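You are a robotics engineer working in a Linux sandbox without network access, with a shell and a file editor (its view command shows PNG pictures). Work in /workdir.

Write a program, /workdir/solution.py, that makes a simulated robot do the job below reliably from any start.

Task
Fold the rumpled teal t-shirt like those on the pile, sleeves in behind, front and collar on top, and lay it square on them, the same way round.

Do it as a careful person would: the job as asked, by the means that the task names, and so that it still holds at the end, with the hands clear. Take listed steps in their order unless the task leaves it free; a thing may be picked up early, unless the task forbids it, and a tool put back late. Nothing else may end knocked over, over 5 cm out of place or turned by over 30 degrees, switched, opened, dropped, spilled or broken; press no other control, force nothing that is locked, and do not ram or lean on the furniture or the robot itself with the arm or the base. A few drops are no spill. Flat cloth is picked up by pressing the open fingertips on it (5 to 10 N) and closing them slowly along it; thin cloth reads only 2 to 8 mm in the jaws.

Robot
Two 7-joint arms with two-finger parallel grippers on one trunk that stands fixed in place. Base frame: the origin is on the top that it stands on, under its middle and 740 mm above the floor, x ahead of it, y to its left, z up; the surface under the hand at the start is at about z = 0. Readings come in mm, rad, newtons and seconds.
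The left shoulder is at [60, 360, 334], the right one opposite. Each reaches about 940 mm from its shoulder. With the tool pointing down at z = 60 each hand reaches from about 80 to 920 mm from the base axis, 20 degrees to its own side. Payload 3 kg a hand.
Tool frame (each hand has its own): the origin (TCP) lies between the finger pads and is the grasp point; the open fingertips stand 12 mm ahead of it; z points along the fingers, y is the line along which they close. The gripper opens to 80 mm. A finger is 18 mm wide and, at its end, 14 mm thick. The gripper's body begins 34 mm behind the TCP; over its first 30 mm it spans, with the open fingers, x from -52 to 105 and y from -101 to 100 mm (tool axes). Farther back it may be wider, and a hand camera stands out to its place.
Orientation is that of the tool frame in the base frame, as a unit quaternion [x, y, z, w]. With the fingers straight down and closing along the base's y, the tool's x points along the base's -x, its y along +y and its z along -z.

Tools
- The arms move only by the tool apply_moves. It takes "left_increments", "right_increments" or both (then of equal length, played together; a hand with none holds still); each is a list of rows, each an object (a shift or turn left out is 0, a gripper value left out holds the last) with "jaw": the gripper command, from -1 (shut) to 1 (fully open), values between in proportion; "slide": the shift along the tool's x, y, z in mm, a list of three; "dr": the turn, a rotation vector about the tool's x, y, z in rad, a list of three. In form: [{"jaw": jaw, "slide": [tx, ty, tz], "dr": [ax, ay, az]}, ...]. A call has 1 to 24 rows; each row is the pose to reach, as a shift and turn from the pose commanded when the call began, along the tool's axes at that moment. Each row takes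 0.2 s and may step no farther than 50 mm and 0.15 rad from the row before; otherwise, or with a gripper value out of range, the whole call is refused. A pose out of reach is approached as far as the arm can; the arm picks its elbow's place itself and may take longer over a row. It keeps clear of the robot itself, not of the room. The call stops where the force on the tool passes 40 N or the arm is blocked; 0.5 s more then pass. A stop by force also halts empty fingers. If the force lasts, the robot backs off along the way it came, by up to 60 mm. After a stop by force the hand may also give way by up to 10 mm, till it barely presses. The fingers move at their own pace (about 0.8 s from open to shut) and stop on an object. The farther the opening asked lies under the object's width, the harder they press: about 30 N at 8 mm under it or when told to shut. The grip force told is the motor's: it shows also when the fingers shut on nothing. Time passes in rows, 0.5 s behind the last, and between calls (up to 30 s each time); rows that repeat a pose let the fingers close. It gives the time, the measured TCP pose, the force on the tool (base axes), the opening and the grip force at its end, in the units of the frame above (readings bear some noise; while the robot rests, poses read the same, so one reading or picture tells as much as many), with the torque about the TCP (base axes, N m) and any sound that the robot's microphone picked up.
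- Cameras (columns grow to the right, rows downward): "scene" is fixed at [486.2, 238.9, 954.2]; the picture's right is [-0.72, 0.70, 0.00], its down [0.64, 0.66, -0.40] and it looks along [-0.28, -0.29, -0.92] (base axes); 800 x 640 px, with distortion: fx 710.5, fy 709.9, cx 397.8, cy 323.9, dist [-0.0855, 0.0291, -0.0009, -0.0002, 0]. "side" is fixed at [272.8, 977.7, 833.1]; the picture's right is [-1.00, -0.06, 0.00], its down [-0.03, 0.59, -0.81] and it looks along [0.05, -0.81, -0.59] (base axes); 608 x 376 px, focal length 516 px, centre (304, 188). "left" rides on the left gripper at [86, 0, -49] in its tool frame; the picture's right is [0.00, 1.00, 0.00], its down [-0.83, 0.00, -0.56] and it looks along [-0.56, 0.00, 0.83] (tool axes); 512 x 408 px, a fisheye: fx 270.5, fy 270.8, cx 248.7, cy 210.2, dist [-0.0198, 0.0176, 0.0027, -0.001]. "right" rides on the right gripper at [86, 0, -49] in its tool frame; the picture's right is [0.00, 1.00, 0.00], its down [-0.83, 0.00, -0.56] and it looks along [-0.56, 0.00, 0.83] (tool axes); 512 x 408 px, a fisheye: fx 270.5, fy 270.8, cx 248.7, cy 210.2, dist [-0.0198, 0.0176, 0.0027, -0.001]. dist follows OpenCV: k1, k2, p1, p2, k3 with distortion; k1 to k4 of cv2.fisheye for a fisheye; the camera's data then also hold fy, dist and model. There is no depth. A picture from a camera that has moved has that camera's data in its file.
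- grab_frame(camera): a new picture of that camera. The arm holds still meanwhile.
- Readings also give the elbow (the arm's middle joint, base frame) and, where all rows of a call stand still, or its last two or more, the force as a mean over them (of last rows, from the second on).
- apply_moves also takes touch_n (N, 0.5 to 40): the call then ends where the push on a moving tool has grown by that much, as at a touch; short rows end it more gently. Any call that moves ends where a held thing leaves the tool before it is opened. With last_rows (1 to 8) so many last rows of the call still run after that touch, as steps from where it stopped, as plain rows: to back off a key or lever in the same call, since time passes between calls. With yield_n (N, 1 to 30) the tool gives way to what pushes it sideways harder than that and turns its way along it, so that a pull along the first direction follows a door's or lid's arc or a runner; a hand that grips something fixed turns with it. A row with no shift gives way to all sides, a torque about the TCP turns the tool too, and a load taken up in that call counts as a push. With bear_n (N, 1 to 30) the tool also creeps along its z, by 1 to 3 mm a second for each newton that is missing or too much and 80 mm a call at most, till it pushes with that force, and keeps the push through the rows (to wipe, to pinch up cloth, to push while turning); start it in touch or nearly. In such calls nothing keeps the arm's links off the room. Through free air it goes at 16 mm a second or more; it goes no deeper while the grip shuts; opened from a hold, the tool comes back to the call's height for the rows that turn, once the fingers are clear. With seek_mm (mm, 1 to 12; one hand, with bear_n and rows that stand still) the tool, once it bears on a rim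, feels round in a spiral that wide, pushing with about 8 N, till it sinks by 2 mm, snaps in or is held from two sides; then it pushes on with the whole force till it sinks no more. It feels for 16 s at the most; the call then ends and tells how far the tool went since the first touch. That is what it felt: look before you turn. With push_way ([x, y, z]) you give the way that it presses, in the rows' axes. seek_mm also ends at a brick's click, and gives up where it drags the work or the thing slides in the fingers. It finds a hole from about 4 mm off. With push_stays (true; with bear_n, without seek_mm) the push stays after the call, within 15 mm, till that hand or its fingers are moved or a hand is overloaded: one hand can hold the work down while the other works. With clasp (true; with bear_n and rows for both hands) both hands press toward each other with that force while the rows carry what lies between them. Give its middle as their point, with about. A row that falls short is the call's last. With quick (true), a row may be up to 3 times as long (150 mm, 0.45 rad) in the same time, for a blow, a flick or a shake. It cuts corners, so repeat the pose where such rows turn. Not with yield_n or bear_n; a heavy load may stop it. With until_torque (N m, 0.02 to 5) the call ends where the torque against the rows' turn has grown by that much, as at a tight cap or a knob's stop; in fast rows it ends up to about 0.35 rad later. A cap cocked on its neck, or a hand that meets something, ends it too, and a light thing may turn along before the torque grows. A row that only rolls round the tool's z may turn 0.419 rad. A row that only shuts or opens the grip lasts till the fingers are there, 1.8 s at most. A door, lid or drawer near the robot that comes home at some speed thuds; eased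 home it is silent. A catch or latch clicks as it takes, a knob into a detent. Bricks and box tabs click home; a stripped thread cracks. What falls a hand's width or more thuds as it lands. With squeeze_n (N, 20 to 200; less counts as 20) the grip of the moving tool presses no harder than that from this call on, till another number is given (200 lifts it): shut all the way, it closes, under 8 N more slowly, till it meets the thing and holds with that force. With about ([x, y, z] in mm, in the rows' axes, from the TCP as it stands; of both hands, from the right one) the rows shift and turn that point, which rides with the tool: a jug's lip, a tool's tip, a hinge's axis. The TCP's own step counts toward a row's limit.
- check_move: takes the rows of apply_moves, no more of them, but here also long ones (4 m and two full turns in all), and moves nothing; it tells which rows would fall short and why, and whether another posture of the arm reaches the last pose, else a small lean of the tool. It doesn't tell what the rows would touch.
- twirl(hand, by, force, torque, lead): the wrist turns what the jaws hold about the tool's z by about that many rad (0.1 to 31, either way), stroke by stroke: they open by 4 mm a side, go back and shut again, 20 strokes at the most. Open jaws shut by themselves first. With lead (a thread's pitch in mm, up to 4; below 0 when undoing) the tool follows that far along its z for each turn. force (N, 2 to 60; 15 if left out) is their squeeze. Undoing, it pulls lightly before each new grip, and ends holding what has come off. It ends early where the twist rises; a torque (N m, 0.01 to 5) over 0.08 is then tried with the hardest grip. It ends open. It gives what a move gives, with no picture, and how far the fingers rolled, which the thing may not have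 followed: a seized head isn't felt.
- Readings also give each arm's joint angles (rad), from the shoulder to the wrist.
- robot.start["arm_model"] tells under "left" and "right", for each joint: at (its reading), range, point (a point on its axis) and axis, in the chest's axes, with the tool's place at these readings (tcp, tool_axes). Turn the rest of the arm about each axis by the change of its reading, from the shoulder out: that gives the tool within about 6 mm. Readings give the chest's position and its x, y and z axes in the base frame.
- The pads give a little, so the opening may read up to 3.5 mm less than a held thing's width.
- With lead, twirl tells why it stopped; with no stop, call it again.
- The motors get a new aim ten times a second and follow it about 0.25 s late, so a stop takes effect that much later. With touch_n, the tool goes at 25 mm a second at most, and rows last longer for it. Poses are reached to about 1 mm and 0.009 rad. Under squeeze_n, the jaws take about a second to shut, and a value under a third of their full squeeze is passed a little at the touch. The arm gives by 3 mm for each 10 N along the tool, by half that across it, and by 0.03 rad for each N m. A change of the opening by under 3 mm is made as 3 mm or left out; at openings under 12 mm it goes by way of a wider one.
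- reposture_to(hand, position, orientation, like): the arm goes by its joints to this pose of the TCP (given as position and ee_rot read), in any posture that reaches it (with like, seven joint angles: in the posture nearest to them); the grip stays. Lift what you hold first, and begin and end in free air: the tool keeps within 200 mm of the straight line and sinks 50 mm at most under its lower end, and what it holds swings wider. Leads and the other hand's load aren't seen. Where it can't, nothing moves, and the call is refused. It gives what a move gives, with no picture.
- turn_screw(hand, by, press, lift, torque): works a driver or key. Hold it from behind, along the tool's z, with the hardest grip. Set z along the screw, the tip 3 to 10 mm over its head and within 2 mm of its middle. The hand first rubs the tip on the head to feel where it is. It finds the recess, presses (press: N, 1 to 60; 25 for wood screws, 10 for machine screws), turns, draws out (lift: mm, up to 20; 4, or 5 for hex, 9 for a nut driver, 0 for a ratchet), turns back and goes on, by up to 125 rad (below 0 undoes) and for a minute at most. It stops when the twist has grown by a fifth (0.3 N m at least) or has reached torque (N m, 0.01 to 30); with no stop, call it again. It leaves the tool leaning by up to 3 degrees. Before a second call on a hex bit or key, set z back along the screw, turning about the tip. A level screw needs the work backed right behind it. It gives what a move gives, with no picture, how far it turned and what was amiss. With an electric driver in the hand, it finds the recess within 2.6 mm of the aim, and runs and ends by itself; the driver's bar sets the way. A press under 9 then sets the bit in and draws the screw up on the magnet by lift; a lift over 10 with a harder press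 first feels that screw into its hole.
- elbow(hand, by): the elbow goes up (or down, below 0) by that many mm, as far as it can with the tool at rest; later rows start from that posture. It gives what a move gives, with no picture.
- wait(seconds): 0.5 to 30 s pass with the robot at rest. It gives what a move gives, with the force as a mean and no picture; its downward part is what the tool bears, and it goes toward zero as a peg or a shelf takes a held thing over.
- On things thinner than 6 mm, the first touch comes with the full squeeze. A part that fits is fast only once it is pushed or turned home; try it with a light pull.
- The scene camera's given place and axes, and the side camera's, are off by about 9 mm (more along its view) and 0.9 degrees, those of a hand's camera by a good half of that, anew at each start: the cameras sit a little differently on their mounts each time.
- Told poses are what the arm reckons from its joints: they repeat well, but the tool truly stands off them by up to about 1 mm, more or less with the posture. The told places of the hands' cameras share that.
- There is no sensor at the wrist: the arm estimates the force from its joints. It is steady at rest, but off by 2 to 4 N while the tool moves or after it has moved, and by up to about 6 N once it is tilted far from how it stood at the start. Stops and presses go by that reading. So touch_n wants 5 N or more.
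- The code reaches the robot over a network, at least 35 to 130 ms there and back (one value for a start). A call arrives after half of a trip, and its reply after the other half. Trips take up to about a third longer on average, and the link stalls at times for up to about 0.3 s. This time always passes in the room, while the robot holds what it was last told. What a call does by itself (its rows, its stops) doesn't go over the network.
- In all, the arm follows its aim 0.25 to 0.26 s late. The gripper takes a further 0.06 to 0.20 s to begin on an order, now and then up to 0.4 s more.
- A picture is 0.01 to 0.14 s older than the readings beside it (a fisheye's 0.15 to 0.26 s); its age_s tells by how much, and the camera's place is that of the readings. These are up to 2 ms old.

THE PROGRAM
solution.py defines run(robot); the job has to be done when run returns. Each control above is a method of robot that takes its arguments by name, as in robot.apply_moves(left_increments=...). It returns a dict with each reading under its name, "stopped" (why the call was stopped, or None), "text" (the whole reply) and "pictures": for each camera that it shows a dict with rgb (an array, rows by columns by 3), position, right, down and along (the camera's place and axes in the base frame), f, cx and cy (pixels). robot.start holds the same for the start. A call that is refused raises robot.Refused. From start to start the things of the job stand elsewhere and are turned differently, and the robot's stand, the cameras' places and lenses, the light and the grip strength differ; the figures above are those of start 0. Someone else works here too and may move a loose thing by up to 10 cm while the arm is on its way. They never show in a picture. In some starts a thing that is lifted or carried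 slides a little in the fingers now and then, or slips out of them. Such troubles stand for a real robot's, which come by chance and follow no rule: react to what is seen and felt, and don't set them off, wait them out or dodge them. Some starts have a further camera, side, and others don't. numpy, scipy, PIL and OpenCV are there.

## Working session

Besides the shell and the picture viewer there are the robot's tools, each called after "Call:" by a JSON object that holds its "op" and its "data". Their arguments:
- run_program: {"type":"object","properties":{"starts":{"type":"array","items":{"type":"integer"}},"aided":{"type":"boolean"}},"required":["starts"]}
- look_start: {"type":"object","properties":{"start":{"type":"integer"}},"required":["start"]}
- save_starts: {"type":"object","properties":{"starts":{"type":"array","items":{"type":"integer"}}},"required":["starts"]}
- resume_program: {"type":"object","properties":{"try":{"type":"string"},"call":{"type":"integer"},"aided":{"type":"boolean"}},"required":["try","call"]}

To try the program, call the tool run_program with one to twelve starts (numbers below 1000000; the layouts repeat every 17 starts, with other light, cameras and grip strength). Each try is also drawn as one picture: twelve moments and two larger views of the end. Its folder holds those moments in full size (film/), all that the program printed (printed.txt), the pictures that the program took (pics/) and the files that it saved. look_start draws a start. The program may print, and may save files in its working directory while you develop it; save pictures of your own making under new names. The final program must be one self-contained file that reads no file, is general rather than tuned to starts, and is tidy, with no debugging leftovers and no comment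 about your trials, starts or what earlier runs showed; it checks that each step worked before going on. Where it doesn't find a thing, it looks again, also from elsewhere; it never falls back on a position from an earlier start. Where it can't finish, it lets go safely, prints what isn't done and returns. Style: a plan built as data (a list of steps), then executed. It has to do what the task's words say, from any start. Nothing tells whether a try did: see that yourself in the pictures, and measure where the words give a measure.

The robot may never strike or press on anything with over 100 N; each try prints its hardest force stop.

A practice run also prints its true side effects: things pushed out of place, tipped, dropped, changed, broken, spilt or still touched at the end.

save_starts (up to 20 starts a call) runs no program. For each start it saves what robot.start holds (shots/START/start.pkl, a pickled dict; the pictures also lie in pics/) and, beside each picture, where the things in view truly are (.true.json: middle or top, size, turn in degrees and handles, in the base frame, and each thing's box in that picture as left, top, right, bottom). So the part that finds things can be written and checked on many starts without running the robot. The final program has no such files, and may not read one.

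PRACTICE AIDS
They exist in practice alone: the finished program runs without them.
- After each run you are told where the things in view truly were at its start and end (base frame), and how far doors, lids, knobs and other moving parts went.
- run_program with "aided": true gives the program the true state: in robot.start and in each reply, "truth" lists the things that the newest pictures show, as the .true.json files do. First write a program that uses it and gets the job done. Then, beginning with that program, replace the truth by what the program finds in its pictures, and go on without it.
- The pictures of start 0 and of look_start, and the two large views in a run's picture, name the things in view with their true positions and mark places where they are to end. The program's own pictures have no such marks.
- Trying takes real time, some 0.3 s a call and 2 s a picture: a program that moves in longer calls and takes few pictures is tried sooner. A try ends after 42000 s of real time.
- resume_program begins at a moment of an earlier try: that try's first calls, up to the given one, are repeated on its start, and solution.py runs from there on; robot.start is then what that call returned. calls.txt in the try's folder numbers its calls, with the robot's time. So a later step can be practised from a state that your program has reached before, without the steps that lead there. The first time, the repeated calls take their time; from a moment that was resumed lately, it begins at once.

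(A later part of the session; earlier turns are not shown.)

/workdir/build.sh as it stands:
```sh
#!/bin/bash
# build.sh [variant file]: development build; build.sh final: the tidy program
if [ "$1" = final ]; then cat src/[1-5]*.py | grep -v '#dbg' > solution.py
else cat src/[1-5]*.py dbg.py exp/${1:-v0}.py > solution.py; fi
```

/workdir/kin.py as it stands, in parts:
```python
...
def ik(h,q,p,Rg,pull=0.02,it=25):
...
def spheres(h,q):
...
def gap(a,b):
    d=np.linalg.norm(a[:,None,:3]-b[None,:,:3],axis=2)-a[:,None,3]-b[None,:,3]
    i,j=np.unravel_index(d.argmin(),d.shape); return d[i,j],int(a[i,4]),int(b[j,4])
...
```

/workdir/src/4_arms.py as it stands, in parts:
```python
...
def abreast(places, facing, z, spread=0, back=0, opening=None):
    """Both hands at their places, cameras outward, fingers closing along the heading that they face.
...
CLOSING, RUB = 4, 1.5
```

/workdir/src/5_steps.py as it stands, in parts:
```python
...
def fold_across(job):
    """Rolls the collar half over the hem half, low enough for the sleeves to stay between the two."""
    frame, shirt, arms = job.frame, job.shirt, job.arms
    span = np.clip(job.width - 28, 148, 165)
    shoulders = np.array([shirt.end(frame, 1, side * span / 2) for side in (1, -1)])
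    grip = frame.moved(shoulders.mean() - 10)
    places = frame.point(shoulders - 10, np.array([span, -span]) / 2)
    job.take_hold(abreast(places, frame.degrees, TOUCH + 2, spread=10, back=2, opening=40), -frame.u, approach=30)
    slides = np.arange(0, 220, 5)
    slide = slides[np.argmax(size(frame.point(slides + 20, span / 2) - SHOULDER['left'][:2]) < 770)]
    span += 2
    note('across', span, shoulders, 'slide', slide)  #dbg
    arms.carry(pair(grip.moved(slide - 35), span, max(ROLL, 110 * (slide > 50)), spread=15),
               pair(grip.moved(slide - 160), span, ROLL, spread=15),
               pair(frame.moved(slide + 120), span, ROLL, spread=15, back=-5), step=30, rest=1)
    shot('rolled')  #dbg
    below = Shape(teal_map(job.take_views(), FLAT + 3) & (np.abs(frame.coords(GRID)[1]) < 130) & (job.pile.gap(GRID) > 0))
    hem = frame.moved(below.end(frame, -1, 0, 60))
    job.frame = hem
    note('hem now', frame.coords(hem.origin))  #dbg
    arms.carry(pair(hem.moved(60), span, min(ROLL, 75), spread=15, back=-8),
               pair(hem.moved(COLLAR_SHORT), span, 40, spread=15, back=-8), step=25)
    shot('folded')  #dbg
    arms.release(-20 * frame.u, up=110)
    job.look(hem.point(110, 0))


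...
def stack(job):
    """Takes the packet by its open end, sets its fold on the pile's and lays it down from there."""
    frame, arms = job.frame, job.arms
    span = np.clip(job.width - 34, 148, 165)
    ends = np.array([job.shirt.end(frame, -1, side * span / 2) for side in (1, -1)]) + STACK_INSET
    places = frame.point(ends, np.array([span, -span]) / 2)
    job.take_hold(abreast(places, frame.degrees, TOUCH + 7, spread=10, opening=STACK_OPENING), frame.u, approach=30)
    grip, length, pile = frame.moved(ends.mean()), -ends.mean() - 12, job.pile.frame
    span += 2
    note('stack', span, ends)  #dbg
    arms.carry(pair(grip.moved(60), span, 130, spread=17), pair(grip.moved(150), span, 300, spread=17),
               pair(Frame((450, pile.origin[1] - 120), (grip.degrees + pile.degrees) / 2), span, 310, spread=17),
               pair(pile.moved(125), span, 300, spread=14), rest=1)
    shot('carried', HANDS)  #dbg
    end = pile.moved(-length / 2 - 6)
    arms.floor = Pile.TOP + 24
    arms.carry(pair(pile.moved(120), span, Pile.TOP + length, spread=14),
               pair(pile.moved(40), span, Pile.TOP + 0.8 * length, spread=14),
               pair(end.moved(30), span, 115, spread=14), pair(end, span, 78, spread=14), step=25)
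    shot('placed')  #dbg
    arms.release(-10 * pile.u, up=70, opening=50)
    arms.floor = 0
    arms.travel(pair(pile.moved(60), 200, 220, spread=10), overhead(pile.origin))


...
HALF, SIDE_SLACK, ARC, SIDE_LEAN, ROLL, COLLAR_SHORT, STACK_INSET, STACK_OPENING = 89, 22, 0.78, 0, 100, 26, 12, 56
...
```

```bash
cd /workdir && cat > tmp/g.py <<'EOF'
import sys; sys.path.insert(0,'.')
from kin import *
exec(open('src/1_head.py').read()); exec(open('src/4_arms.py').read())
np.set_printoptions(precision=1,suppress=True)
for q0 in ([1.0,0.4,0.0,2.5,-0.8,0.3,2.0],[0.3,0.8,0.9,2.2,-1.2,0.8,1.7],[-1.3,-0.6,2.6,2.5,0.2,0.2,1.4]):
  for sp in ((10,10),(14,14),(17,10),(10,17),(17,17),(20,20)):
    P=abreast([(273,-26),(418,4)],102,21,spread=sp,back=2); q={}
    q['left']=ik('left',q0,*P['left'][:2],pull=0,it=80)[0]; q['right']=ik('right',[0.7,0.5,0.1,2.2,0.2,0.5,-2.7],*P['right'][:2],pull=0,it=80)[0]
    print(sp,q['left'],gap(spheres('left',q['left']),spheres('right',q['right'])))
EOF
python tmp/g.py; grep -h -B1 -A1 "NOTE" runs/006_*/log.txt | cut -c1-230 | grep -v own | head -40
```

```text
(10, 10) [ 1.   0.4  0.   2.5 -0.8  0.3  2. ] (np.float64(-74.06074048271671), 2, 2)
(14, 14) [ 1.2  0.4 -0.2  2.5 -0.7  0.2  2. ] (np.float64(-53.411762246427315), 2, 2)
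(17, 10) [ 1.4  0.4 -0.3  2.5 -0.8  0.2  2.1] (np.float64(-62.26113850237921), 2, 2)
(10, 17) [ 1.   0.4  0.   2.5 -0.8  0.3  2. ] (np.float64(-53.5811363894088), 2, 2)
(17, 17) [ 1.4  0.4 -0.3  2.5 -0.8  0.2  2.1] (np.float64(-35.525410046171146), 2, 2)
(20, 20) [ 1.6  0.5 -0.5  2.5 -0.7  0.2  2. ] (np.float64(-8.660163099408734), 2, 2)
(10, 10) [ 0.9  0.4  0.1  2.5 -0.8  0.3  2. ] (np.float64(-79.46054301138307), 2, 2)
(14, 14) [ 1.3  0.4 -0.2  2.5 -0.7  0.2  2. ] (np.float64(-53.31878153375497), 2, 2)
(17, 10) [ 1.5  0.4 -0.4  2.5 -0.7  0.2  2. ] (np.float64(-55.53598636836696), 2, 2)
(10, 17) [ 0.9  0.4  0.1  2.5 -0.8  0.3  2. ] (np.float64(-57.743503151631906), 2, 2)
(17, 17) [ 1.5  0.4 -0.4  2.5 -0.7  0.2  2. ] (np.float64(-30.137351555991486), 2, 2)
(20, 20) [ 1.6  0.5 -0.5  2.5 -0.6  0.2  2. ] (np.float64(-7.23315096447331), 2, 2)
(10, 10) [-1.5 -0.5  2.7  2.5  0.2  0.2  1.3] (np.float64(3.860383250343247), 2, 2)
(14, 14) [-1.3 -0.5  2.6  2.6  0.2  0.2  1.3] (np.float64(18.440865897293108), 2, 2)
(17, 10) [-1.2 -0.6  2.5  2.6  0.2  0.2  1.4] (np.float64(9.631278331579153), 2, 2)
(10, 17) [-1.5 -0.5  2.7  2.5  0.2  0.2  1.3] (np.float64(23.97682793675601), 2, 2)
(17, 17) [-1.2 -0.6  2.5  2.6  0.2  0.2  1.4] (np.float64(31.823568959541063), 2, 2)
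(20, 20) [-1.2 -0.6  2.4  2.6  0.1  0.1  1.4] (np.float64(46.770597421700984), 2, 2)
[96.9 r2364] over | l [287, -293, 25] F[0.4, 2.4, 6.1] o59.7 | r [438, -254, 25] F[-0.3, -1.5, 6.3] o59.9 | q [1.0, 0.9, 0.3, 1.6, -0.8, 0.7, 2.1] [0.2, 0.4, 0.0, 2.5, -0.2, 0.5, -2.9]
  NOTE the left wrist leant on something, up to 7 N
[99.7 r2447] shut | l [282, -267, 22] F[-0.4, -0.9, 7.4] o6.3 | r [432, -227, 22] F[0.1, 0.6, 7.1] o7.8 | q [1.0, 0.8, 0.3, 1.8, -0.8, 0.6, 2.1] [0.3, 0.4, 0.1, 2.5, -0.2, 0.5, -2.9]
--
  NOTE left hand out of reach, approached as far as the arm can: row 13 (row 13: the arm would meet the other arm; short by 10.0 mm and 0.0 rad)
[23.1 r681]   MISS 124 | l [253, -290, 110] F[1.1, 1.0, 0.4] o3.1 | r [528, -297, 103] F[1.0, -0.5, 0.2] o2.2 | q [1.4, 0.6, -0.2, 1.9, -0.2, 0.3, 1.5] [0.3, 0.3, -0.2, 2.3, -0.0, 0.8, -2.9]
--
[100.2 r2429] over | l [331, -286, 23] F[0.5, -0.1, 0.3] o60.0 | r [482, -251, 24] F[-0.5, 1.6, 1.0] o59.7 | q [0.8, 1.0, 0.5, 1.5, -0.9, 0.9, 2.0] [0.3, 0.4, -0.1, 2.4, 0.1, 0.6, -3.2]
  NOTE stopped in row 8 (left hand): the held thing left the tool; the commanded pose is now the measured one
[104.3 r2573] FAILED | l [334, -287, 19] F[1.7, -1.5, 2.2] o11.9 | r [481, -251, 19] F[0.1, 0.8, 4.5] o13.4 | q [0.8, 1.0, 0.5, 1.5, -0.9, 0.9, 2.0] [0.3, 0.4, -0.1, 2.4, 0.1, 0.5, -3.2]
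--
  NOTE left hand out of reach, approached as far as the arm can: row 13 (row 13: the arm would meet the robot's body; short by 28.0 mm and 0.017 rad)
[23.9 r769]   MISS 140 | l [267, -337, 122] F[-0.7, 0.5, 0.2] o2.9 | r [539, -358, 104] F[-0.5, 1.0, -0.8] o3.6 | q [0.9, 0.8, 0.5, 1.7, -0.8, 0.6, 1.9] [-0.1, 0.3, 0.1, 2.3, -0.2, 0.8, -3.0]
--
  NOTE left hand out of reach, approached as far as the arm can: row 13 (row 13: the arm would meet the robot's body; short by 29.0 mm and 0.017 rad)
[21.9 r705]   MISS 142 | l [266, -335, 122] F[2.0, 1.1, 0.0] o3.0 | r [538, -358, 104] F[0.0, 1.5, 1.2] o2.8 | q [0.8, 0.8, 0.6, 1.7, -1.0, 0.6, 1.9] [0.0, 0.3, 0.0, 2.3, -0.1, 0.8, -3.0]
--
  NOTE left hand out of reach, approached as far as the arm can: row 7 (row 7: the arm would meet the other arm; short by 20.0 mm and 0.0 rad)
[25.6 r811]   MISS 48 | l [326, -340, 78] F[0.7, -0.2, -0.9] o43.7 | r [541, -339, 96] F[0.3, -0.9, -0.3] o43.9 | q [-1.6, -0.9, 2.8, 1.5, 0.2, 0.5, 1.1] [-0.2, 0.3, 0.3, 2.3, -0.3, 0.8, -2.8]
--
  NOTE left hand out of reach, approached as far as the arm can: row 13 (row 13: the arm would meet the robot's body; short by 33.0 mm and 0.017 rad)
[21.5 r677]   MISS 148 | l [252, -318, 129] F[2.0, -0.3, -0.2] o3.8 | r [524, -340, 104] F[0.8, -0.1, -1.0] o2.7 | q [0.7, 0.8, 0.7, 1.8, -1.1, 0.7, 2.0] [0.1, 0.3, -0.1, 2.3, -0.1, 0.8, -3.0]
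```

```bash
cd /workdir && sed -i 's/TOUCH + 2, spread=10, back=2/TOUCH + 2, spread=14, back=2/; s/TOUCH + 7, spread=10, opening/TOUCH + 7, spread=12, opening/' src/5_steps.py && cat > exp/v1.py <<'EOF'
def VARIANTS(k):
    i = [0, 1, 2, 3, 6, 7, 9, 11, 12, 13, 14, 16, 4, 5, 8, 10, 15].index(k)
    return dict(ROLL=(70, 100, 130)[i % 3], SIDE_LEAN=(0, 15)[i % 2], CLOSING=(4, 7)[i // 6 % 2],
                STACK_OPENING=(56, 48, 64)[i // 2 % 3])
EOF
./build.sh v1 && time python mock.py | python -c "
import sys,re
for l in sys.stdin:
    w=re.findall(r'\((\d+), \[([^\]]*)\]',l); w=[(n,[float(x) for x in v.split(',')]) for n,v in w]
    print(l[:22].split('(')[0].strip() if l[0].isdigit() else l.strip(),[(n,v) for n,v in w if max(v[:2])>3 or v[3]<5 or v[4]<8], 'arms',[(n,v[2]) for n,v in w if v[2]<0 and int(n)<24])"
```

```text
0 t 91 stage 5 [] arms []
1 t 91 stage 5 [] arms []
2 t 94 stage 5 [('32', [0.0, 0.0, 26.0, 248.0, 5.0]), ('33', [0.0, 0.0, 30.0, 247.0, 5.0])] arms []
3 t 91 stage 5 [] arms []
4 t 91 stage 5 [] arms []
5 t 91 stage 5 [] arms []
6 t 91 stage 5 [] arms []
7 t 92 stage 5 [('37', [0.0, 0.0, -10.0, -3.0, 71.0])] arms []
8 t 92 stage 5 [] arms []
9 t 95 stage 5 [] arms []
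10 t 92 stage 5 [] arms []
11 t 94 stage 5 [] arms []
12 t 95 stage 5 [] arms []
13 t 94 stage 5 [] arms []
14 t 93 stage 5 [] arms []
15 t 91 stage 5 [] arms []
16 t 95 stage 5 [] arms []
real	2m36.862s
user	2m37.242s
sys	0m1.841s
```

```bash
cd /workdir && ./build.sh v1 && python -c "import ast;ast.parse(open('solution.py').read())" && ls runs | tail -1
```

```text
007_start32
```

Call:
{"op": "run_program", "data": {"starts": [34,35,36,37,40,41,43,45,46,47,48,50], "aided": true}}

```text
start 34: the program ran to its end; ended at 104 s after 87 calls; force stops 0; side effects: none; picture: runs/008_start34/film.png
truly, at the start (base frame, mm): teal t-shirt middle [337.0, -287.0, 11.0], its own corners (two of the hem, then the upper outer ends) [[394.0, -145.0, 2.0], [542.0, -366.0, 2.0], [263.0, -436.0, 3.0], [280.0, -98.0, 1.0]], the middle of its top edge [219.0, -310.0, 3.0], 55% lying open; folded teal t-shirt middle [388.0, 212.0, 31.0], turned 118.0 degrees
truly, at the end (base frame, mm): teal t-shirt middle [366.0, 203.0, 54.0], its own corners (two of the hem, then the upper outer ends) [[295.0, 122.0, 51.0], [270.0, 178.0, 56.0], [375.0, 137.0, 58.0], [356.0, 246.0, 50.0]], the middle of its top edge [283.0, 138.0, 56.0], 25% lying open; folded teal t-shirt middle [388.0, 212.0, 31.0], turned 118.0 degrees; wax bar middle [360.0, 470.0, 9.0], turned 82.0 degrees; candle tin middle [480.0, 480.0, 10.0], turned 100.0 degrees; folded blue t-shirt middle [382.0, 207.0, 10.0], turned 115.0 degrees; green mailer left inner wall middle [455.0, 606.0, 2.0], turned to -0.0 degrees (shut 90.0, open 0.0); green mailer left wall top middle [455.0, 640.0, 2.0], turned to -0.0 degrees (shut 90.0, open 0.0); green mailer left outer wall middle [455.0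, 675.0, 2.0], turned to -0.0 degrees (shut 90.0, open 0.0); green mailer left back ear middle [379.0, 690.0, 2.0], turned to 0.0 degrees (shut 90.0, open 0.0); green mailer left lid wing middle [301.0, 695.0, 2.0], turned to 0.0 degrees (shut 90.0, open 0.0); green mailer left front ear middle [532.0, 690.0, 2.0], turned to -0.0 degrees (shut 90.0, open 0.0)
truly, parts that move: green mailer left inner wall turns from 90 (shut) to 0 (open) degrees: -0 at the start, -0 to -0 on the way, -0 at the end; green mailer left wall top turns from 90 (shut) to 0 (open) degrees: -0 at the start, -0 to -0 on the way, -0 at the end; green mailer left outer wall turns from 90 (shut) to 0 (open) degrees: -0 at the start, -0 to -0 on the way, -0 at the end; green mailer left lid wing turns from 90 (shut) to 0 (open) degrees: 0 at the start, 0 to 0 on the way, 0 at the end; green mailer left front ear turns from 90 (shut) to 0 (open) degrees: -0 at the start, -0 to -0 on the way, -0 at the end; green mailer left back ear turns from 90 (shut) to 0 (open) degrees: 0 at the start, 0 to 0 on the way, 0 at the end

start 35: the program ran to its end; ended at 65 s after 56 calls; force stops 0; side effects: cs shirt is still touched; picture: runs/008_start35/film.png
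truly, at the start (base frame, mm): teal t-shirt middle [334.0, -299.0, 11.0], its own corners (two of the hem, then the upper outer ends) [[379.0, -153.0, 2.0], [545.0, -361.0, 2.0], [273.0, -454.0, 3.0], [262.0, -115.0, 1.0]], the middle of its top edge [218.0, -332.0, 3.0], 55% lying open; folded teal t-shirt middle [432.0, 261.0, 31.0], turned 106.0 degrees; folded blue t-shirt middle [423.0, 249.0, 10.0], turned 103.0 degrees
truly, at the end (base frame, mm): teal t-shirt middle [441.0, -107.0, 7.0], its own corners (two of the hem, then the upper outer ends) [[594.0, -294.0, 2.0], [425.0, -336.0, 5.0], [442.0, 0.0, 12.0], [570.0, 17.0, 2.0]], the middle of its top edge [361.0, 66.0, 2.0], 73% lying open; folded teal t-shirt middle [432.0, 261.0, 31.0], turned 106.0 degrees; folded blue t-shirt middle [423.0, 249.0, 10.0], turned 103.0 degrees
truly, parts that move: green mailer left inner wall turns from 90 (shut) to 0 (open) degrees: -0 at the start, -0 to -0 on the way, -0 at the end; green mailer left wall top turns from 90 (shut) to 0 (open) degrees: -0 at the start, -0 to -0 on the way, -0 at the end; green mailer left outer wall turns from 90 (shut) to 0 (open) degrees: -0 at the start, -0 to -0 on the way, -0 at the end
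Not done: fold the other side in - the fingers do not get hold of the cloth

start 36: the program ran to its end; ended at 81 s after 70 calls; force stops 0; side effects: cs shirt is still touched; picture: runs/008_start36/film.png
truly, at the start (base frame, mm): teal t-shirt middle [315.0, -378.0, 11.0], its own corners (two of the hem, then the upper outer ends) [[398.0, -249.0, 2.0], [502.0, -494.0, 2.0], [216.0, -511.0, 3.0], [295.0, -182.0, 1.0]], the middle of its top edge [195.0, -378.0, 3.0], 55% lying open; folded teal t-shirt middle [338.0, 114.0, 31.0], turned 76.0 degrees; folded blue t-shirt middle [328.0, 115.0, 10.0], turned 73.0 degrees
truly, at the end (base frame, mm): teal t-shirt middle [351.0, -246.0, 31.0], its own corners (two of the hem, then the upper outer ends) [[450.0, -324.0, 16.0], [343.0, -349.0, 26.0], [402.0, -246.0, 60.0], [347.0, -289.0, 11.0]], the middle of its top edge [345.0, -250.0, 96.0], 24% lying open; folded teal t-shirt middle [338.0, 114.0, 31.0], turned 76.0 degrees; folded blue t-shirt middle [328.0, 115.0, 10.0], turned 73.0 degrees
truly, parts that move: green mailer left inner wall turns from 90 (shut) to 0 (open) degrees: -0 at the start, -0 to -0 on the way, -0 at the end; green mailer left wall top turns from 90 (shut) to 0 (open) degrees: -0 at the start, -0 to -0 on the way, -0 at the end; green mailer left outer wall turns from 90 (shut) to 0 (open) degrees: -0 at the start, -0 to -0 on the way, -0 at the end; green mailer left front ear turns from 90 (shut) to 0 (open) degrees: -0 at the start, -0 to -0 on the way, -0 at the end; green mailer left back ear turns from 90 (shut) to 0 (open) degrees: 0 at the start, 0 to 0 on the way, 0 at the end; green mailer left lid wing turns from 90 (shut) to 0 (open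) degrees: 0 at the start, 0 to 0 on the way, 0 at the end
Not done: fold the collar half over the hem half - a hand did not get through (out of reach)

start 37: the program ran to its end; ended at 111 s after 87 calls; force stops 0; side effects: none; picture: runs/008_start37/film.png
truly, at the start (base frame, mm): teal t-shirt middle [341.0, -99.0, 11.0], its own corners (two of the hem, then the upper outer ends) [[453.0, 7.0, 2.0], [494.0, -257.0, 2.0], [212.0, -203.0, 3.0], [370.0, 97.0, 1.0]], the middle of its top edge [224.0, -70.0, 3.0], 55% lying open; folded teal t-shirt middle [322.0, 339.0, 31.0], turned 95.0 degrees; folded blue t-shirt middle [310.0, 331.0, 10.0], turned 93.0 degrees; candle tin middle [480.0, 580.0, 10.0], turned 100.0 degrees; wax bar middle [360.0, 570.0, 9.0], turned 82.0 degrees
truly, at the end (base frame, mm): teal t-shirt middle [305.0, 342.0, 56.0], its own corners (two of the hem, then the upper outer ends) [[207.0, 273.0, 52.0], [194.0, 336.0, 55.0], [299.0, 311.0, 92.0], [333.0, 350.0, 60.0]], the middle of its top edge [232.0, 314.0, 77.0], 26% lying open; folded teal t-shirt middle [322.0, 339.0, 31.0], turned 95.0 degrees; folded blue t-shirt middle [310.0, 331.0, 10.0], turned 93.0 degrees; wax bar middle [360.0, 570.0, 9.0], turned 82.0 degrees; candle tin middle [480.0, 580.0, 10.0], turned 100.0 degrees; green mailer left inner wall middle [455.0, 706.0, 2.0], turned to -0.0 degrees (shut 90.0, open 0.0)
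truly, parts that move: green mailer left inner wall turns from 90 (shut) to 0 (open) degrees: -0 at the start, -0 to -0 on the way, -0 at the end; green mailer left wall top turns from 90 (shut) to 0 (open) degrees: -0 at the start, -0 to -0 on the way, -0 at the end; green mailer left lid wing turns from 90 (shut) to 0 (open) degrees: 0 at the start, 0 to 0 on the way, 0 at the end; green mailer left back ear turns from 90 (shut) to 0 (open) degrees: 0 at the start, 0 to 0 on the way, 0 at the end

start 40: the program ran to its end; ended at 80 s after 67 calls; force stops 0; side effects: cs shirt is still touched; picture: runs/008_start40/film.png
truly, at the start (base frame, mm): teal t-shirt middle [316.0, -267.0, 11.0], its own corners (two of the hem, then the upper outer ends) [[363.0, -121.0, 2.0], [526.0, -332.0, 2.0], [254.0, -421.0, 3.0], [247.0, -82.0, 1.0]], the middle of its top edge [200.0, -298.0, 3.0], 55% lying open; folded teal t-shirt middle [337.0, 130.0, 31.0], turned 106.0 degrees
truly, at the end (base frame, mm): teal t-shirt middle [342.0, -239.0, 21.0], its own corners (two of the hem, then the upper outer ends) [[411.0, -360.0, 21.0], [326.0, -371.0, 15.0], [403.0, -230.0, 24.0], [313.0, -227.0, 8.0]], the middle of its top edge [346.0, -252.0, 79.0], 29% lying open; folded teal t-shirt middle [337.0, 130.0, 31.0], turned 106.0 degrees; folded blue t-shirt middle [327.0, 118.0, 10.0], turned 103.0 degrees
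truly, parts that move: green mailer left inner wall turns from 90 (shut) to 0 (open) degrees: -0 at the start, -0 to -0 on the way, -0 at the end; green mailer left wall top turns from 90 (shut) to 0 (open) degrees: -0 at the start, -0 to -0 on the way, -0 at the end; green mailer left outer wall turns from 90 (shut) to 0 (open) degrees: -0 at the start, -0 to -0 on the way, -0 at the end; green mailer left front ear turns from 90 (shut) to 0 (open) degrees: -0 at the start, -0 to -0 on the way, -0 at the end; green mailer left back ear turns from 90 (shut) to 0 (open) degrees: 0 at the start, 0 to 0 on the way, 0 at the end
Not done: fold the collar half over the hem half - a hand did not get through (out of reach)

start 41: the program ran to its end; ended at 58 s after 44 calls; force stops 0; side effects: none; picture: runs/008_start41/film.png
truly, at the start (base frame, mm): teal t-shirt middle [296.0, -102.0, 11.0], its own corners (two of the hem, then the upper outer ends) [[340.0, 45.0, 2.0], [508.0, -163.0, 2.0], [237.0, -258.0, 3.0], [223.0, 81.0, 1.0]], the middle of its top edge [181.0, -136.0, 3.0], 55% lying open; folded teal t-shirt middle [280.0, 350.0, 31.0], turned 95.0 degrees; candle tin middle [430.0, 580.0, 10.0], turned 100.0 degrees; folded blue t-shirt middle [268.0, 342.0, 10.0], turned 93.0 degrees
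truly, at the end (base frame, mm): teal t-shirt middle [381.0, -120.0, 7.0], its own corners (two of the hem, then the upper outer ends) [[526.0, -312.0, 2.0], [363.0, -350.0, 10.0], [381.0, -13.0, 11.0], [541.0, 7.0, 1.0]], the middle of its top edge [300.0, 49.0, 2.0], 73% lying open; folded teal t-shirt middle [280.0, 350.0, 31.0], turned 95.0 degrees; folded blue t-shirt middle [268.0, 342.0, 10.0], turned 93.0 degrees
Not done: turn it over with one side folded in - the shirt does not lie flat on its front

start 43: the program ran to its end; ended at 87 s after 72 calls; force stops 0; side effects: none; picture: runs/008_start43/film.png
truly, at the start (base frame, mm): teal t-shirt middle [300.0, -157.0, 11.0], its own corners (two of the hem, then the upper outer ends) [[392.0, -34.0, 2.0], [478.0, -286.0, 2.0], [191.0, -283.0, 3.0], [295.0, 40.0, 1.0]], the middle of its top edge [180.0, -149.0, 3.0], 55% lying open; folded teal t-shirt middle [303.0, 164.0, 31.0], turned 58.0 degrees; folded blue t-shirt middle [294.0, 162.0, 10.0], turned 55.0 degrees
truly, at the end (base frame, mm): teal t-shirt middle [367.0, -274.0, 14.0], its own corners (two of the hem, then the upper outer ends) [[436.0, -360.0, 13.0], [364.0, -368.0, 17.0], [418.0, -292.0, 22.0], [348.0, -267.0, 11.0]], the middle of its top edge [397.0, -370.0, 17.0], 26% lying open; folded teal t-shirt middle [303.0, 164.0, 31.0], turned 58.0 degrees
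truly, parts that move: green mailer left inner wall turns from 90 (shut) to 0 (open) degrees: -0 at the start, -0 to -0 on the way, -0 at the end
Not done: fold the collar half over the hem half - a hand did not get through (out of reach)

start 45: the program ran to its end; ended at 88 s after 66 calls; force stops 0; side effects: cs shirt is still touched; picture: runs/008_start45/film.png
truly, at the start (base frame, mm): teal t-shirt middle [294.0, -145.0, 11.0], its own corners (two of the hem, then the upper outer ends) [[375.0, -15.0, 2.0], [482.0, -259.0, 2.0], [196.0, -280.0, 3.0], [271.0, 51.0, 1.0]], the middle of its top edge [173.0, -148.0, 3.0], 55% lying open; folded teal t-shirt middle [402.0, 186.0, 31.0], turned 84.0 degrees; folded blue t-shirt middle [392.0, 188.0, 10.0], turned 82.0 degrees
truly, at the end (base frame, mm): teal t-shirt middle [341.0, -217.0, 24.0], its own corners (two of the hem, then the upper outer ends) [[392.0, -356.0, 15.0], [339.0, -355.0, 12.0], [375.0, -190.0, 47.0], [320.0, -198.0, 5.0]], the middle of its top edge [352.0, -213.0, 90.0], 29% lying open; folded teal t-shirt middle [402.0, 186.0, 31.0], turned 84.0 degrees; folded blue t-shirt middle [392.0, 188.0, 10.0], turned 82.0 degrees
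truly, parts that move: green mailer left inner wall turns from 90 (shut) to 0 (open) degrees: -0 at the start, -0 to -0 on the way, -0 at the end
Not done: fold the collar half over the hem half - a hand did not get through (out of reach)

start 46: the program ran to its end; ended at 50 s after 44 calls; force stops 0; side effects: none; picture: runs/008_start46/film.png
truly, at the start (base frame, mm): teal t-shirt middle [309.0, -135.0, 11.0], its own corners (two of the hem, then the upper outer ends) [[406.0, -16.0, 2.0], [481.0, -272.0, 2.0], [194.0, -256.0, 3.0], [311.0, 62.0, 1.0]], the middle of its top edge [189.0, -122.0, 3.0], 54% lying open; folded teal t-shirt middle [307.0, 198.0, 31.0], turned 67.0 degrees; folded blue t-shirt middle [298.0, 194.0, 10.0], turned 65.0 degrees
truly, at the end (base frame, mm): teal t-shirt middle [387.0, -189.0, 7.0], its own corners (two of the hem, then the upper outer ends) [[538.0, -383.0, 2.0], [365.0, -418.0, 5.0], [386.0, -79.0, 12.0], [543.0, -53.0, 1.0]], the middle of its top edge [300.0, -24.0, 2.0], 73% lying open; folded teal t-shirt middle [307.0, 198.0, 31.0], turned 67.0 degrees; folded blue t-shirt middle [298.0, 194.0, 10.0], turned 65.0 degrees
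truly, parts that move: green mailer left inner wall turns from 90 (shut) to 0 (open) degrees: -0 at the start, -0 to -0 on the way, -0 at the end
Not done: turn it over with one side folded in - the shirt does not lie flat on its front

start 47: the program ran to its end; ended at 108 s after 87 calls; force stops 0; side effects: none; picture: runs/008_start47/film.png
truly, at the start (base frame, mm): teal t-shirt middle [341.0, -336.0, 11.0], its own corners (two of the hem, then the upper outer ends) [[409.0, -198.0, 2.0], [539.0, -431.0, 2.0], [256.0, -478.0, 3.0], [300.0, -142.0, 1.0]], the middle of its top edge [221.0, -349.0, 3.0], 55% lying open; folded teal t-shirt middle [297.0, 157.0, 31.0], turned 116.0 degrees
truly, at the end (base frame, mm): teal t-shirt middle [281.0, 159.0, 54.0], its own corners (two of the hem, then the upper outer ends) [[217.0, 74.0, 51.0], [194.0, 135.0, 56.0], [289.0, 93.0, 56.0], [276.0, 164.0, 46.0]], the middle of its top edge [198.0, 89.0, 52.0], 27% lying open; folded teal t-shirt middle [297.0, 157.0, 31.0], turned 116.0 degrees; wax bar middle [360.0, 370.0, 9.0], turned 82.0 degrees; candle tin middle [480.0, 380.0, 10.0], turned 100.0 degrees; folded blue t-shirt middle [290.0, 152.0, 10.0], turned 113.0 degrees; green mailer left inner wall middle [455.0, 506.0, 2.0], turned to -0.0 degrees (shut 90.0, open 0.0); green mailer left wall top middle [455.0, 540.0, 2.0], turned to -0.0 degrees (shut 90.0, open 0.0); green mailer left back ear middle [379.0, 590.0, 2.0], turned to 0.0 degrees (shut 90.0, open 0.0); green mailer left lid wing middle [301.0, 595.0, 2.0], turned to 0.0 degrees (shut 90.0, open 0.0); green mailer left outer wall middle [455.0, 575.0, 2.0], turned to -0.0 degrees (shut 90.0, open 0.0);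 green mailer left front ear middle [531.0, 590.0, 2.0], turned to -0.0 degrees (shut 90.0, open 0.0)
truly, parts that move: green mailer left inner wall turns from 90 (shut) to 0 (open) degrees: -0 at the start, -0 to -0 on the way, -0 at the end; green mailer left wall top turns from 90 (shut) to 0 (open) degrees: -0 at the start, -0 to -0 on the way, -0 at the end; green mailer left outer wall turns from 90 (shut) to 0 (open) degrees: -0 at the start, -0 to -0 on the way, -0 at the end; green mailer left back ear turns from 90 (shut) to 0 (open) degrees: 0 at the start, 0 to 0 on the way, 0 at the end; green mailer left front ear turns from 90 (shut) to 0 (open) degrees: -0 at the start, -0 to -0 on the way, -0 at the end; green mailer left lid wing turns from 90 (shut) to 0 (open) degrees: 0 at the start, 0 to 0 on the way, 0 at the end

start 48: the program ran to its end; ended at 78 s after 69 calls; force stops 0; side effects: none; picture: runs/008_start48/film.png
truly, at the start (base frame, mm): teal t-shirt middle [297.0, -153.0, 11.0], its own corners (two of the hem, then the upper outer ends) [[351.0, -9.0, 2.0], [503.0, -228.0, 2.0], [226.0, -303.0, 3.0], [237.0, 36.0, 1.0]], the middle of its top edge [179.0, -178.0, 3.0], 55% lying open; folded teal t-shirt middle [272.0, 221.0, 31.0], turned 116.0 degrees; folded blue t-shirt middle [265.0, 215.0, 10.0], turned 113.0 degrees
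truly, at the end (base frame, mm): teal t-shirt middle [361.0, -276.0, 14.0], its own corners (two of the hem, then the upper outer ends) [[403.0, -364.0, 10.0], [355.0, -369.0, 12.0], [424.0, -281.0, 14.0], [350.0, -260.0, 14.0]], the middle of its top edge [401.0, -376.0, 12.0], 25% lying open; folded teal t-shirt middle [272.0, 221.0, 31.0], turned 116.0 degrees
truly, parts that move: green mailer left inner wall turns from 90 (shut) to 0 (open) degrees: -0 at the start, -0 to -0 on the way, -0 at the end
Not done: fold the collar half over the hem half - a hand did not get through (out of reach)

start 50: the program ran to its end; ended at 112 s after 87 calls; force stops 0; side effects: none; picture: runs/008_start50/film.png
truly, at the start (base frame, mm): teal t-shirt middle [370.0, -323.0, 11.0], its own corners (two of the hem, then the upper outer ends) [[412.0, -175.0, 2.0], [582.0, -380.0, 2.0], [312.0, -479.0, 3.0], [294.0, -140.0, 1.0]], the middle of its top edge [255.0, -358.0, 3.0], 55% lying open; folded teal t-shirt middle [416.0, 243.0, 31.0], turned 116.0 degrees; folded blue t-shirt middle [409.0, 238.0, 10.0], turned 113.0 degrees
truly, at the end (base frame, mm): teal t-shirt middle [389.0, 232.0, 55.0], its own corners (two of the hem, then the upper outer ends) [[316.0, 158.0, 57.0], [294.0, 195.0, 54.0], [384.0, 162.0, 66.0], [388.0, 254.0, 57.0]], the middle of its top edge [315.0, 155.0, 60.0], 26% lying open; folded teal t-shirt middle [416.0, 243.0, 31.0], turned 116.0 degrees; wax bar middle [360.0, 470.0, 9.0], turned 82.0 degrees; candle tin middle [480.0, 480.0, 10.0], turned 100.0 degrees; folded blue t-shirt middle [409.0, 238.0, 10.0], turned 113.0 degrees; green mailer left inner wall middle [455.0, 606.0, 2.0], turned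 to -0.0 degrees (shut 90.0, open 0.0); green mailer left wall top middle [455.0, 640.0, 2.0], turned to -0.0 degrees (shut 90.0, open 0.0); green mailer left outer wall middle [455.0, 675.0, 2.0], turned to -0.0 degrees (shut 90.0, open 0.0); green mailer left back ear middle [379.0, 690.0, 2.0], turned to 0.0 degrees (shut 90.0, open 0.0); green mailer left front ear middle [532.0, 690.0, 2.0], turned to -0.0 degrees (shut 90.0, open 0.0); green mailer left lid wing middle [301.0, 695.0, 2.0], turned to 0.0 degrees (shut 90.0, open 0.0)
truly, parts that move: green mailer left inner wall turns from 90 (shut) to 0 (open) degrees: -0 at the start, -0 to -0 on the way, -0 at the end; green mailer left wall top turns from 90 (shut) to 0 (open) degrees: -0 at the start, -0 to -0 on the way, -0 at the end; green mailer left outer wall turns from 90 (shut) to 0 (open) degrees: -0 at the start, -0 to -0 on the way, -0 at the end; green mailer left front ear turns from 90 (shut) to 0 (open) degrees: -0 at the start, -0 to -0 on the way, -0 at the end; green mailer left lid wing turns from 90 (shut) to 0 (open) degrees: 0 at the start, 0 to 0 on the way, 0 at the end; green mailer left back ear turns from 90 (shut) to 0 (open) degrees: 0 at the start, 0 to 0 on the way, 0 at the end
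```

```bash
cd /workdir
for k in 34 37; do grep -v '^  pic' runs/008_start$k/log.txt | sed 's/| q .*//' | cut -c1-220; done
```

```text
layout 0 {'ROLL': 70, 'SIDE_LEAN': 0, 'CLOSING': 4, 'STACK_OPENING': 56}
table 606.0 -518.0 pile [388.7 210. ] 28.359 218.271 177.852
[5.6 r66 c11] END survey | l [419, 9, 309] Fz-1 o80.0 | r [420, -370, 310] Fz-0 o80.0 
   own [[394, -145, 2], [542, -366, 2], [263, -436, 3], [280, -98, 1]] neck [219, -310, 3] top 45.0
moved? 0.0
[15.4 r408 c16] pinched | l [397, -153, 14] Fz7 o3.1 | r [533, -356, 15] Fz7 o2.7 
hem {'left': array([ 396.1, -151.2]), 'right': array([ 532.6, -357.3])} 21.856 274 lay 441.0 91.0 -354.0
[20.0 r680 c18] hang | l [306, 91, 437] Fz0 o3.1 | r [578, 89, 440] Fz-2 o2.5 
   own [[302, 90, 424], [591, 97, 427], [610, 145, 90], [303, 123, 85]] neck [445, 99, 19] top 445.0
[23.9 r852 c20] laid | l [301, -352, 24] Fz1 o3.1 | r [580, -353, 24] Fz-1 o2.5 
   own [[292, -354, 14], [591, -348, 9], [623, -32, -38], [211, -49, 3]] neck [449, 37, 2] top 29.0
[28.8 r937 c26] END spread_out | l [441, 32, 309] Fz0 o80.0 | r [442, -348, 309] Fz-0 o80.0 
   own [[297, -373, 19], [582, -354, 23], [621, -32, -38], [211, -49, 3]] neck [449, 37, 2] top 23.0
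flat [446.   41.9] -88.105 421.576 134240.0
moved? 0.0
[34.9 r1071 c31] pinched | l [538, 0, 15] Fz7 o4.2 | r [541, -344, 15] Fz6 o3.4 
turn [[ 537.5   -0.1]
 [ 540.8 -345.5]] side 179.529 -0.099 strip [257.  -16.9] -78.212
[39.5 r1255 c33] up | l [619, 11, 366] Fz1 o4.0 | r [690, -330, 365] Fz-1 o3.4 
   own [[699, -368, 119], [718, -352, 305], [651, -25, 222], [644, -37, 27]] neck [618, 47, 274] top 368.0
[46.9 r1481 c40] END turn_over | l [447, -8, 311] Fz-1 o80.0 | r [448, -385, 310] Fz-2 o80.0 
   own [[573, -399, 2], [404, -413, 23], [420, -74, 12], [599, -52, 1]] neck [347, -8, 2] top 23.0
turned [257.2 -18.5] -78.723 off -0.103 -0.009 length 431.599 width 241.862
moved? 0.0
[53.2 r1616 c45] pinched | l [579, -54, 15] Fz6 o2.7 | r [568, -377, 15] Fz8 o1.9 
side [ 96.  411.8] [308.1 233.9] [ 69.9 144.1]
[56.4 r1726 c47] over | l [344, -99, 33] Fz1 o2.7 | r [478, -394, 34] Fz-0 o1.9 
   own [[490, -413, 19], [417, -412, 22], [432, -75, 12], [353, -94, 16]] neck [359, -8, 2] top 37.0
[60.3 r1789 c53] END fold_side | l [387, -23, 311] Fz1 o79.5 | r [400, -402, 310] Fz-0 o80.0 
   own [[472, -418, 13], [417, -412, 22], [432, -75, 12], [357, -92, 19]] neck [359, -8, 2] top 42.0
strip [ 439.4 -423. ] 102.018 length 429.565 widths [171.4 172.2 175.9 176.  172.  167.7 165.3 166.4 166.  165.7]
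moved? 0.0
[68.0 r1939 c58] pinched | l [283, -35, 17] Fz6 o4.2 | r [424, -1, 17] Fz5 o4.8 
across 150.0 [422.4 426.4] slide 70
[71.6 r2083 c60] rolled | l [327, -253, 67] Fz-0 o3.8 | r [472, -223, 66] Fz-1 o1.9 
   own [[455, -349, 13], [402, -343, 22], [452, -200, 19], [352, -184, 13]] neck [409, -229, 57] top 73.0
hem now (np.float64(68.99993441948297), np.float64(1.963916499370434e-14))
[73.6 r2167 c64] folded | l [347, -345, 40] Fz1 o4.0 | r [493, -314, 40] Fz0 o1.9 
   own [[459, -360, 14], [407, -359, 18], [469, -279, 16], [366, -261, 13]] neck [429, -321, 33] top 46.0
[78.8 r2291 c70] END fold_across | l [402, -58, 309] Fz-0 o80.0 | r [402, -438, 310] Fz-1 o80.0 
   own [[459, -359, 13], [406, -360, 16], [470, -278, 16], [366, -261, 13]] neck [439, -344, 27] top 44.0
packet [ 383.7 -172.7] 102.684 length 198.641 width 176.35 print 5008.0 area 34784.0
moved? 0.0
[87.9 r2494 c75] pinched | l [355, -369, 19] Fz5 o3.8 | r [495, -339, 21] Fz8 o6.1 
stack 150.0 [-184.5 -186.9]
[95.1 r2756 c79] carried | l [463, 335, 300] Fz2 o3.6 | r [534, 203, 300] Fz-1 o4.3 
   own [[508, 241, 299], [478, 286, 296], [541, 226, 228], [470, 306, 190]] neck [509, 254, 310] top 330.0
[98.8 r2883 c81] placed | l [272, 230, 80] Fz1 o3.6 | r [343, 100, 79] Fz-0 o4.3 
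   own [[312, 134, 75], [277, 181, 68], [374, 137, 58], [356, 245, 50]] neck [311, 151, 84] top 99.0
[103.4 r2979 c85] END stack | l [389, 400, 310] Fz0 o79.8 | r [401, 20, 310] Fz-1 o79.6 
   own [[295, 122, 51], [270, 178, 56], [375, 137, 58], [356, 246, 50]] neck [283, 138, 56] top 88.0
layout 3 {'ROLL': 70, 'SIDE_LEAN': 15, 'CLOSING': 4, 'STACK_OPENING': 48}
table 608.0 -422.0 pile [323.  337.6] 6.347 218.605 179.648
[5.4 r68 c11] END survey | l [419, 10, 310] Fz-0 o80.0 | r [420, -371, 310] Fz-0 o80.0 
   own [[453, 7, 2], [494, -257, 2], [212, -203, 3], [370, 97, 1]] neck [224, -70, 3] top 45.0
moved? 0.0
[16.2 r441 c16] pinched | l [452, -4, 15] Fz6 o3.0 | r [490, -244, 16] Fz8 o3.4 
hem {'left': array([452.1,  -2.2]), 'right': array([ 489.8, -244.9])} -2.951 274 lay 441.0 120 -325
[21.3 r760 c18] hang | l [304, 118, 438] Fz2 o2.9 | r [577, 120, 439] Fz-0 o3.4 
   own [[301, 118, 432], [589, 128, 426], [621, 114, 82], [304, 125, 81]] neck [440, 102, 17] top 444.0
[25.4 r946 c20] laid | l [306, -324, 25] Fz1 o2.9 | r [580, -324, 25] Fz1 o3.4 
   own [[301, -325, 22], [591, -319, 11], [619, -18, -55], [290, 9, 12]] neck [443, 67, 2] top 32.0
[31.5 r1085 c26] END spread_out | l [440, 61, 310] Fz2 o80.0 | r [441, -321, 310] Fz1 o80.0 
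   own [[298, -336, 22], [576, -330, 21], [621, -17, -55], [290, 9, 12]] neck [443, 67, 2] top 23.0
flat [442.2  68.7] -87.05 426.373 131892.0
moved? 0.0
[37.7 r1244 c31] pinched | l [536, 28, 15] Fz9 o3.6 | r [542, -320, 15] Fz7 o2.7 
turn [[ 534.4   28.4]
 [ 541.  -320.7]] side 183.001 -0.115 strip [259.   38.1] -78.212
[42.4 r1459 c33] up | l [620, 67, 367] Fz-0 o3.6 | r [693, -279, 366] Fz-1 o2.7 
   own [[678, -308, 107], [721, -285, 319], [641, 31, 222], [602, 19, 28]] neck [602, 99, 274] top 368.0
[50.2 r1717 c40] END turn_over | l [449, 48, 311] Fz2 o79.8 | r [451, -330, 309] Fz-0 o80.0 
   own [[578, -332, 2], [412, -350, 18], [419, -18, 11], [604, 21, 3]] neck [347, 50, 2] top 27.0
turned [252.6  38.7] -76.87 off -6.127 0.023 length 434.687 width 244.006
moved? 0.0
[57.1 r1850 c45] pinched | l [581, 13, 15] Fz6 o4.0 | r [577, -312, 15] Fz7 o2.3 
side [ 98.  415.5] [313.2 235.4] [ 64.8 142.6]
[60.2 r1984 c47] over | l [338, -43, 36] Fz1 o4.0 | r [485, -334, 33] Fz-2 o2.3 
   own [[493, -351, 22], [425, -350, 18], [431, -19, 10], [351, -32, 26]] neck [359, 50, 2] top 35.0
[64.4 r2063 c53] END fold_side | l [387, 39, 311] Fz-1 o80.0 | r [400, -341, 310] Fz1 o80.0 
   own [[484, -352, 19], [425, -350, 18], [431, -19, 10], [354, -30, 29]] neck [359, 50, 2] top 33.0
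strip [ 450.5 -365.4] 103.43 length 436.993 widths [169.9 173.7 174.5 174.5 175.  171.3 169.6 169.4 170.5 168.7]
moved? 0.0
[71.6 r2199 c58] pinched | l [286, 16, 17] Fz8 o5.5 | r [424, 60, 18] Fz6 o1.7 
across 150.0 [419.7 429.4] slide 20
[74.7 r2347 c60] rolled | l [347, -246, 68] Fz0 o5.1 | r [490, -213, 68] Fz-1 o1.7 
   own [[478, -336, 19], [422, -334, 17], [456, -177, 54], [390, -165, 21]] neck [423, -221, 68] top 73.0
hem now (np.float64(13.605468653466374), np.float64(-2.3600934798733604e-15))
[76.8 r2440 c64] folded | l [368, -345, 41] Fz1 o5.1 | r [514, -309, 40] Fz-1 o1.7 
   own [[489, -346, 20], [428, -355, 16], [473, -266, 42], [406, -230, 19]] neck [446, -321, 40] top 56.0
[81.9 r2548 c70] END fold_across | l [424, -55, 310] Fz0 o80.0 | r [422, -436, 310] Fz-2 o80.0 
   own [[488, -347, 18], [431, -354, 17], [474, -264, 43], [406, -228, 19]] neck [449, -346, 28] top 56.0
packet [ 394.4 -171.2] 107.332 length 203.365 width 182.957 print 4884.0 area 36200.0
moved? 0.0
[91.6 r2706 c75] pinched | l [380, -365, 21] Fz6 o8.0 | r [520, -332, 17] Fz6 o5.9 
stack 150.957 [-178.9 -191.3]
[101.0 r3031 c79] carried | l [439, 427, 301] Fz-0 o4.0 | r [456, 278, 300] Fz0 o3.4 
   own [[460, 311, 311], [429, 372, 287], [491, 380, 177], [436, 366, 147]] neck [490, 397, 255] top 316.0
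[104.7 r3178 c81] placed | l [222, 403, 109] Fz-0 o3.4 | r [239, 252, 78] Fz-0 o3.4 
   own [[240, 285, 89], [207, 346, 100], [304, 315, 96], [332, 349, 60]] neck [253, 339, 107] top 124.0
[110.8 r3287 c85] END stack | l [341, 420, 310] Fz0 o79.8 | r [400, 41, 309] Fz-1 o79.6 
   own [[207, 273, 52], [194, 336, 55], [299, 311, 92], [333, 350, 60]] neck [232, 314, 77] top 103.0
```

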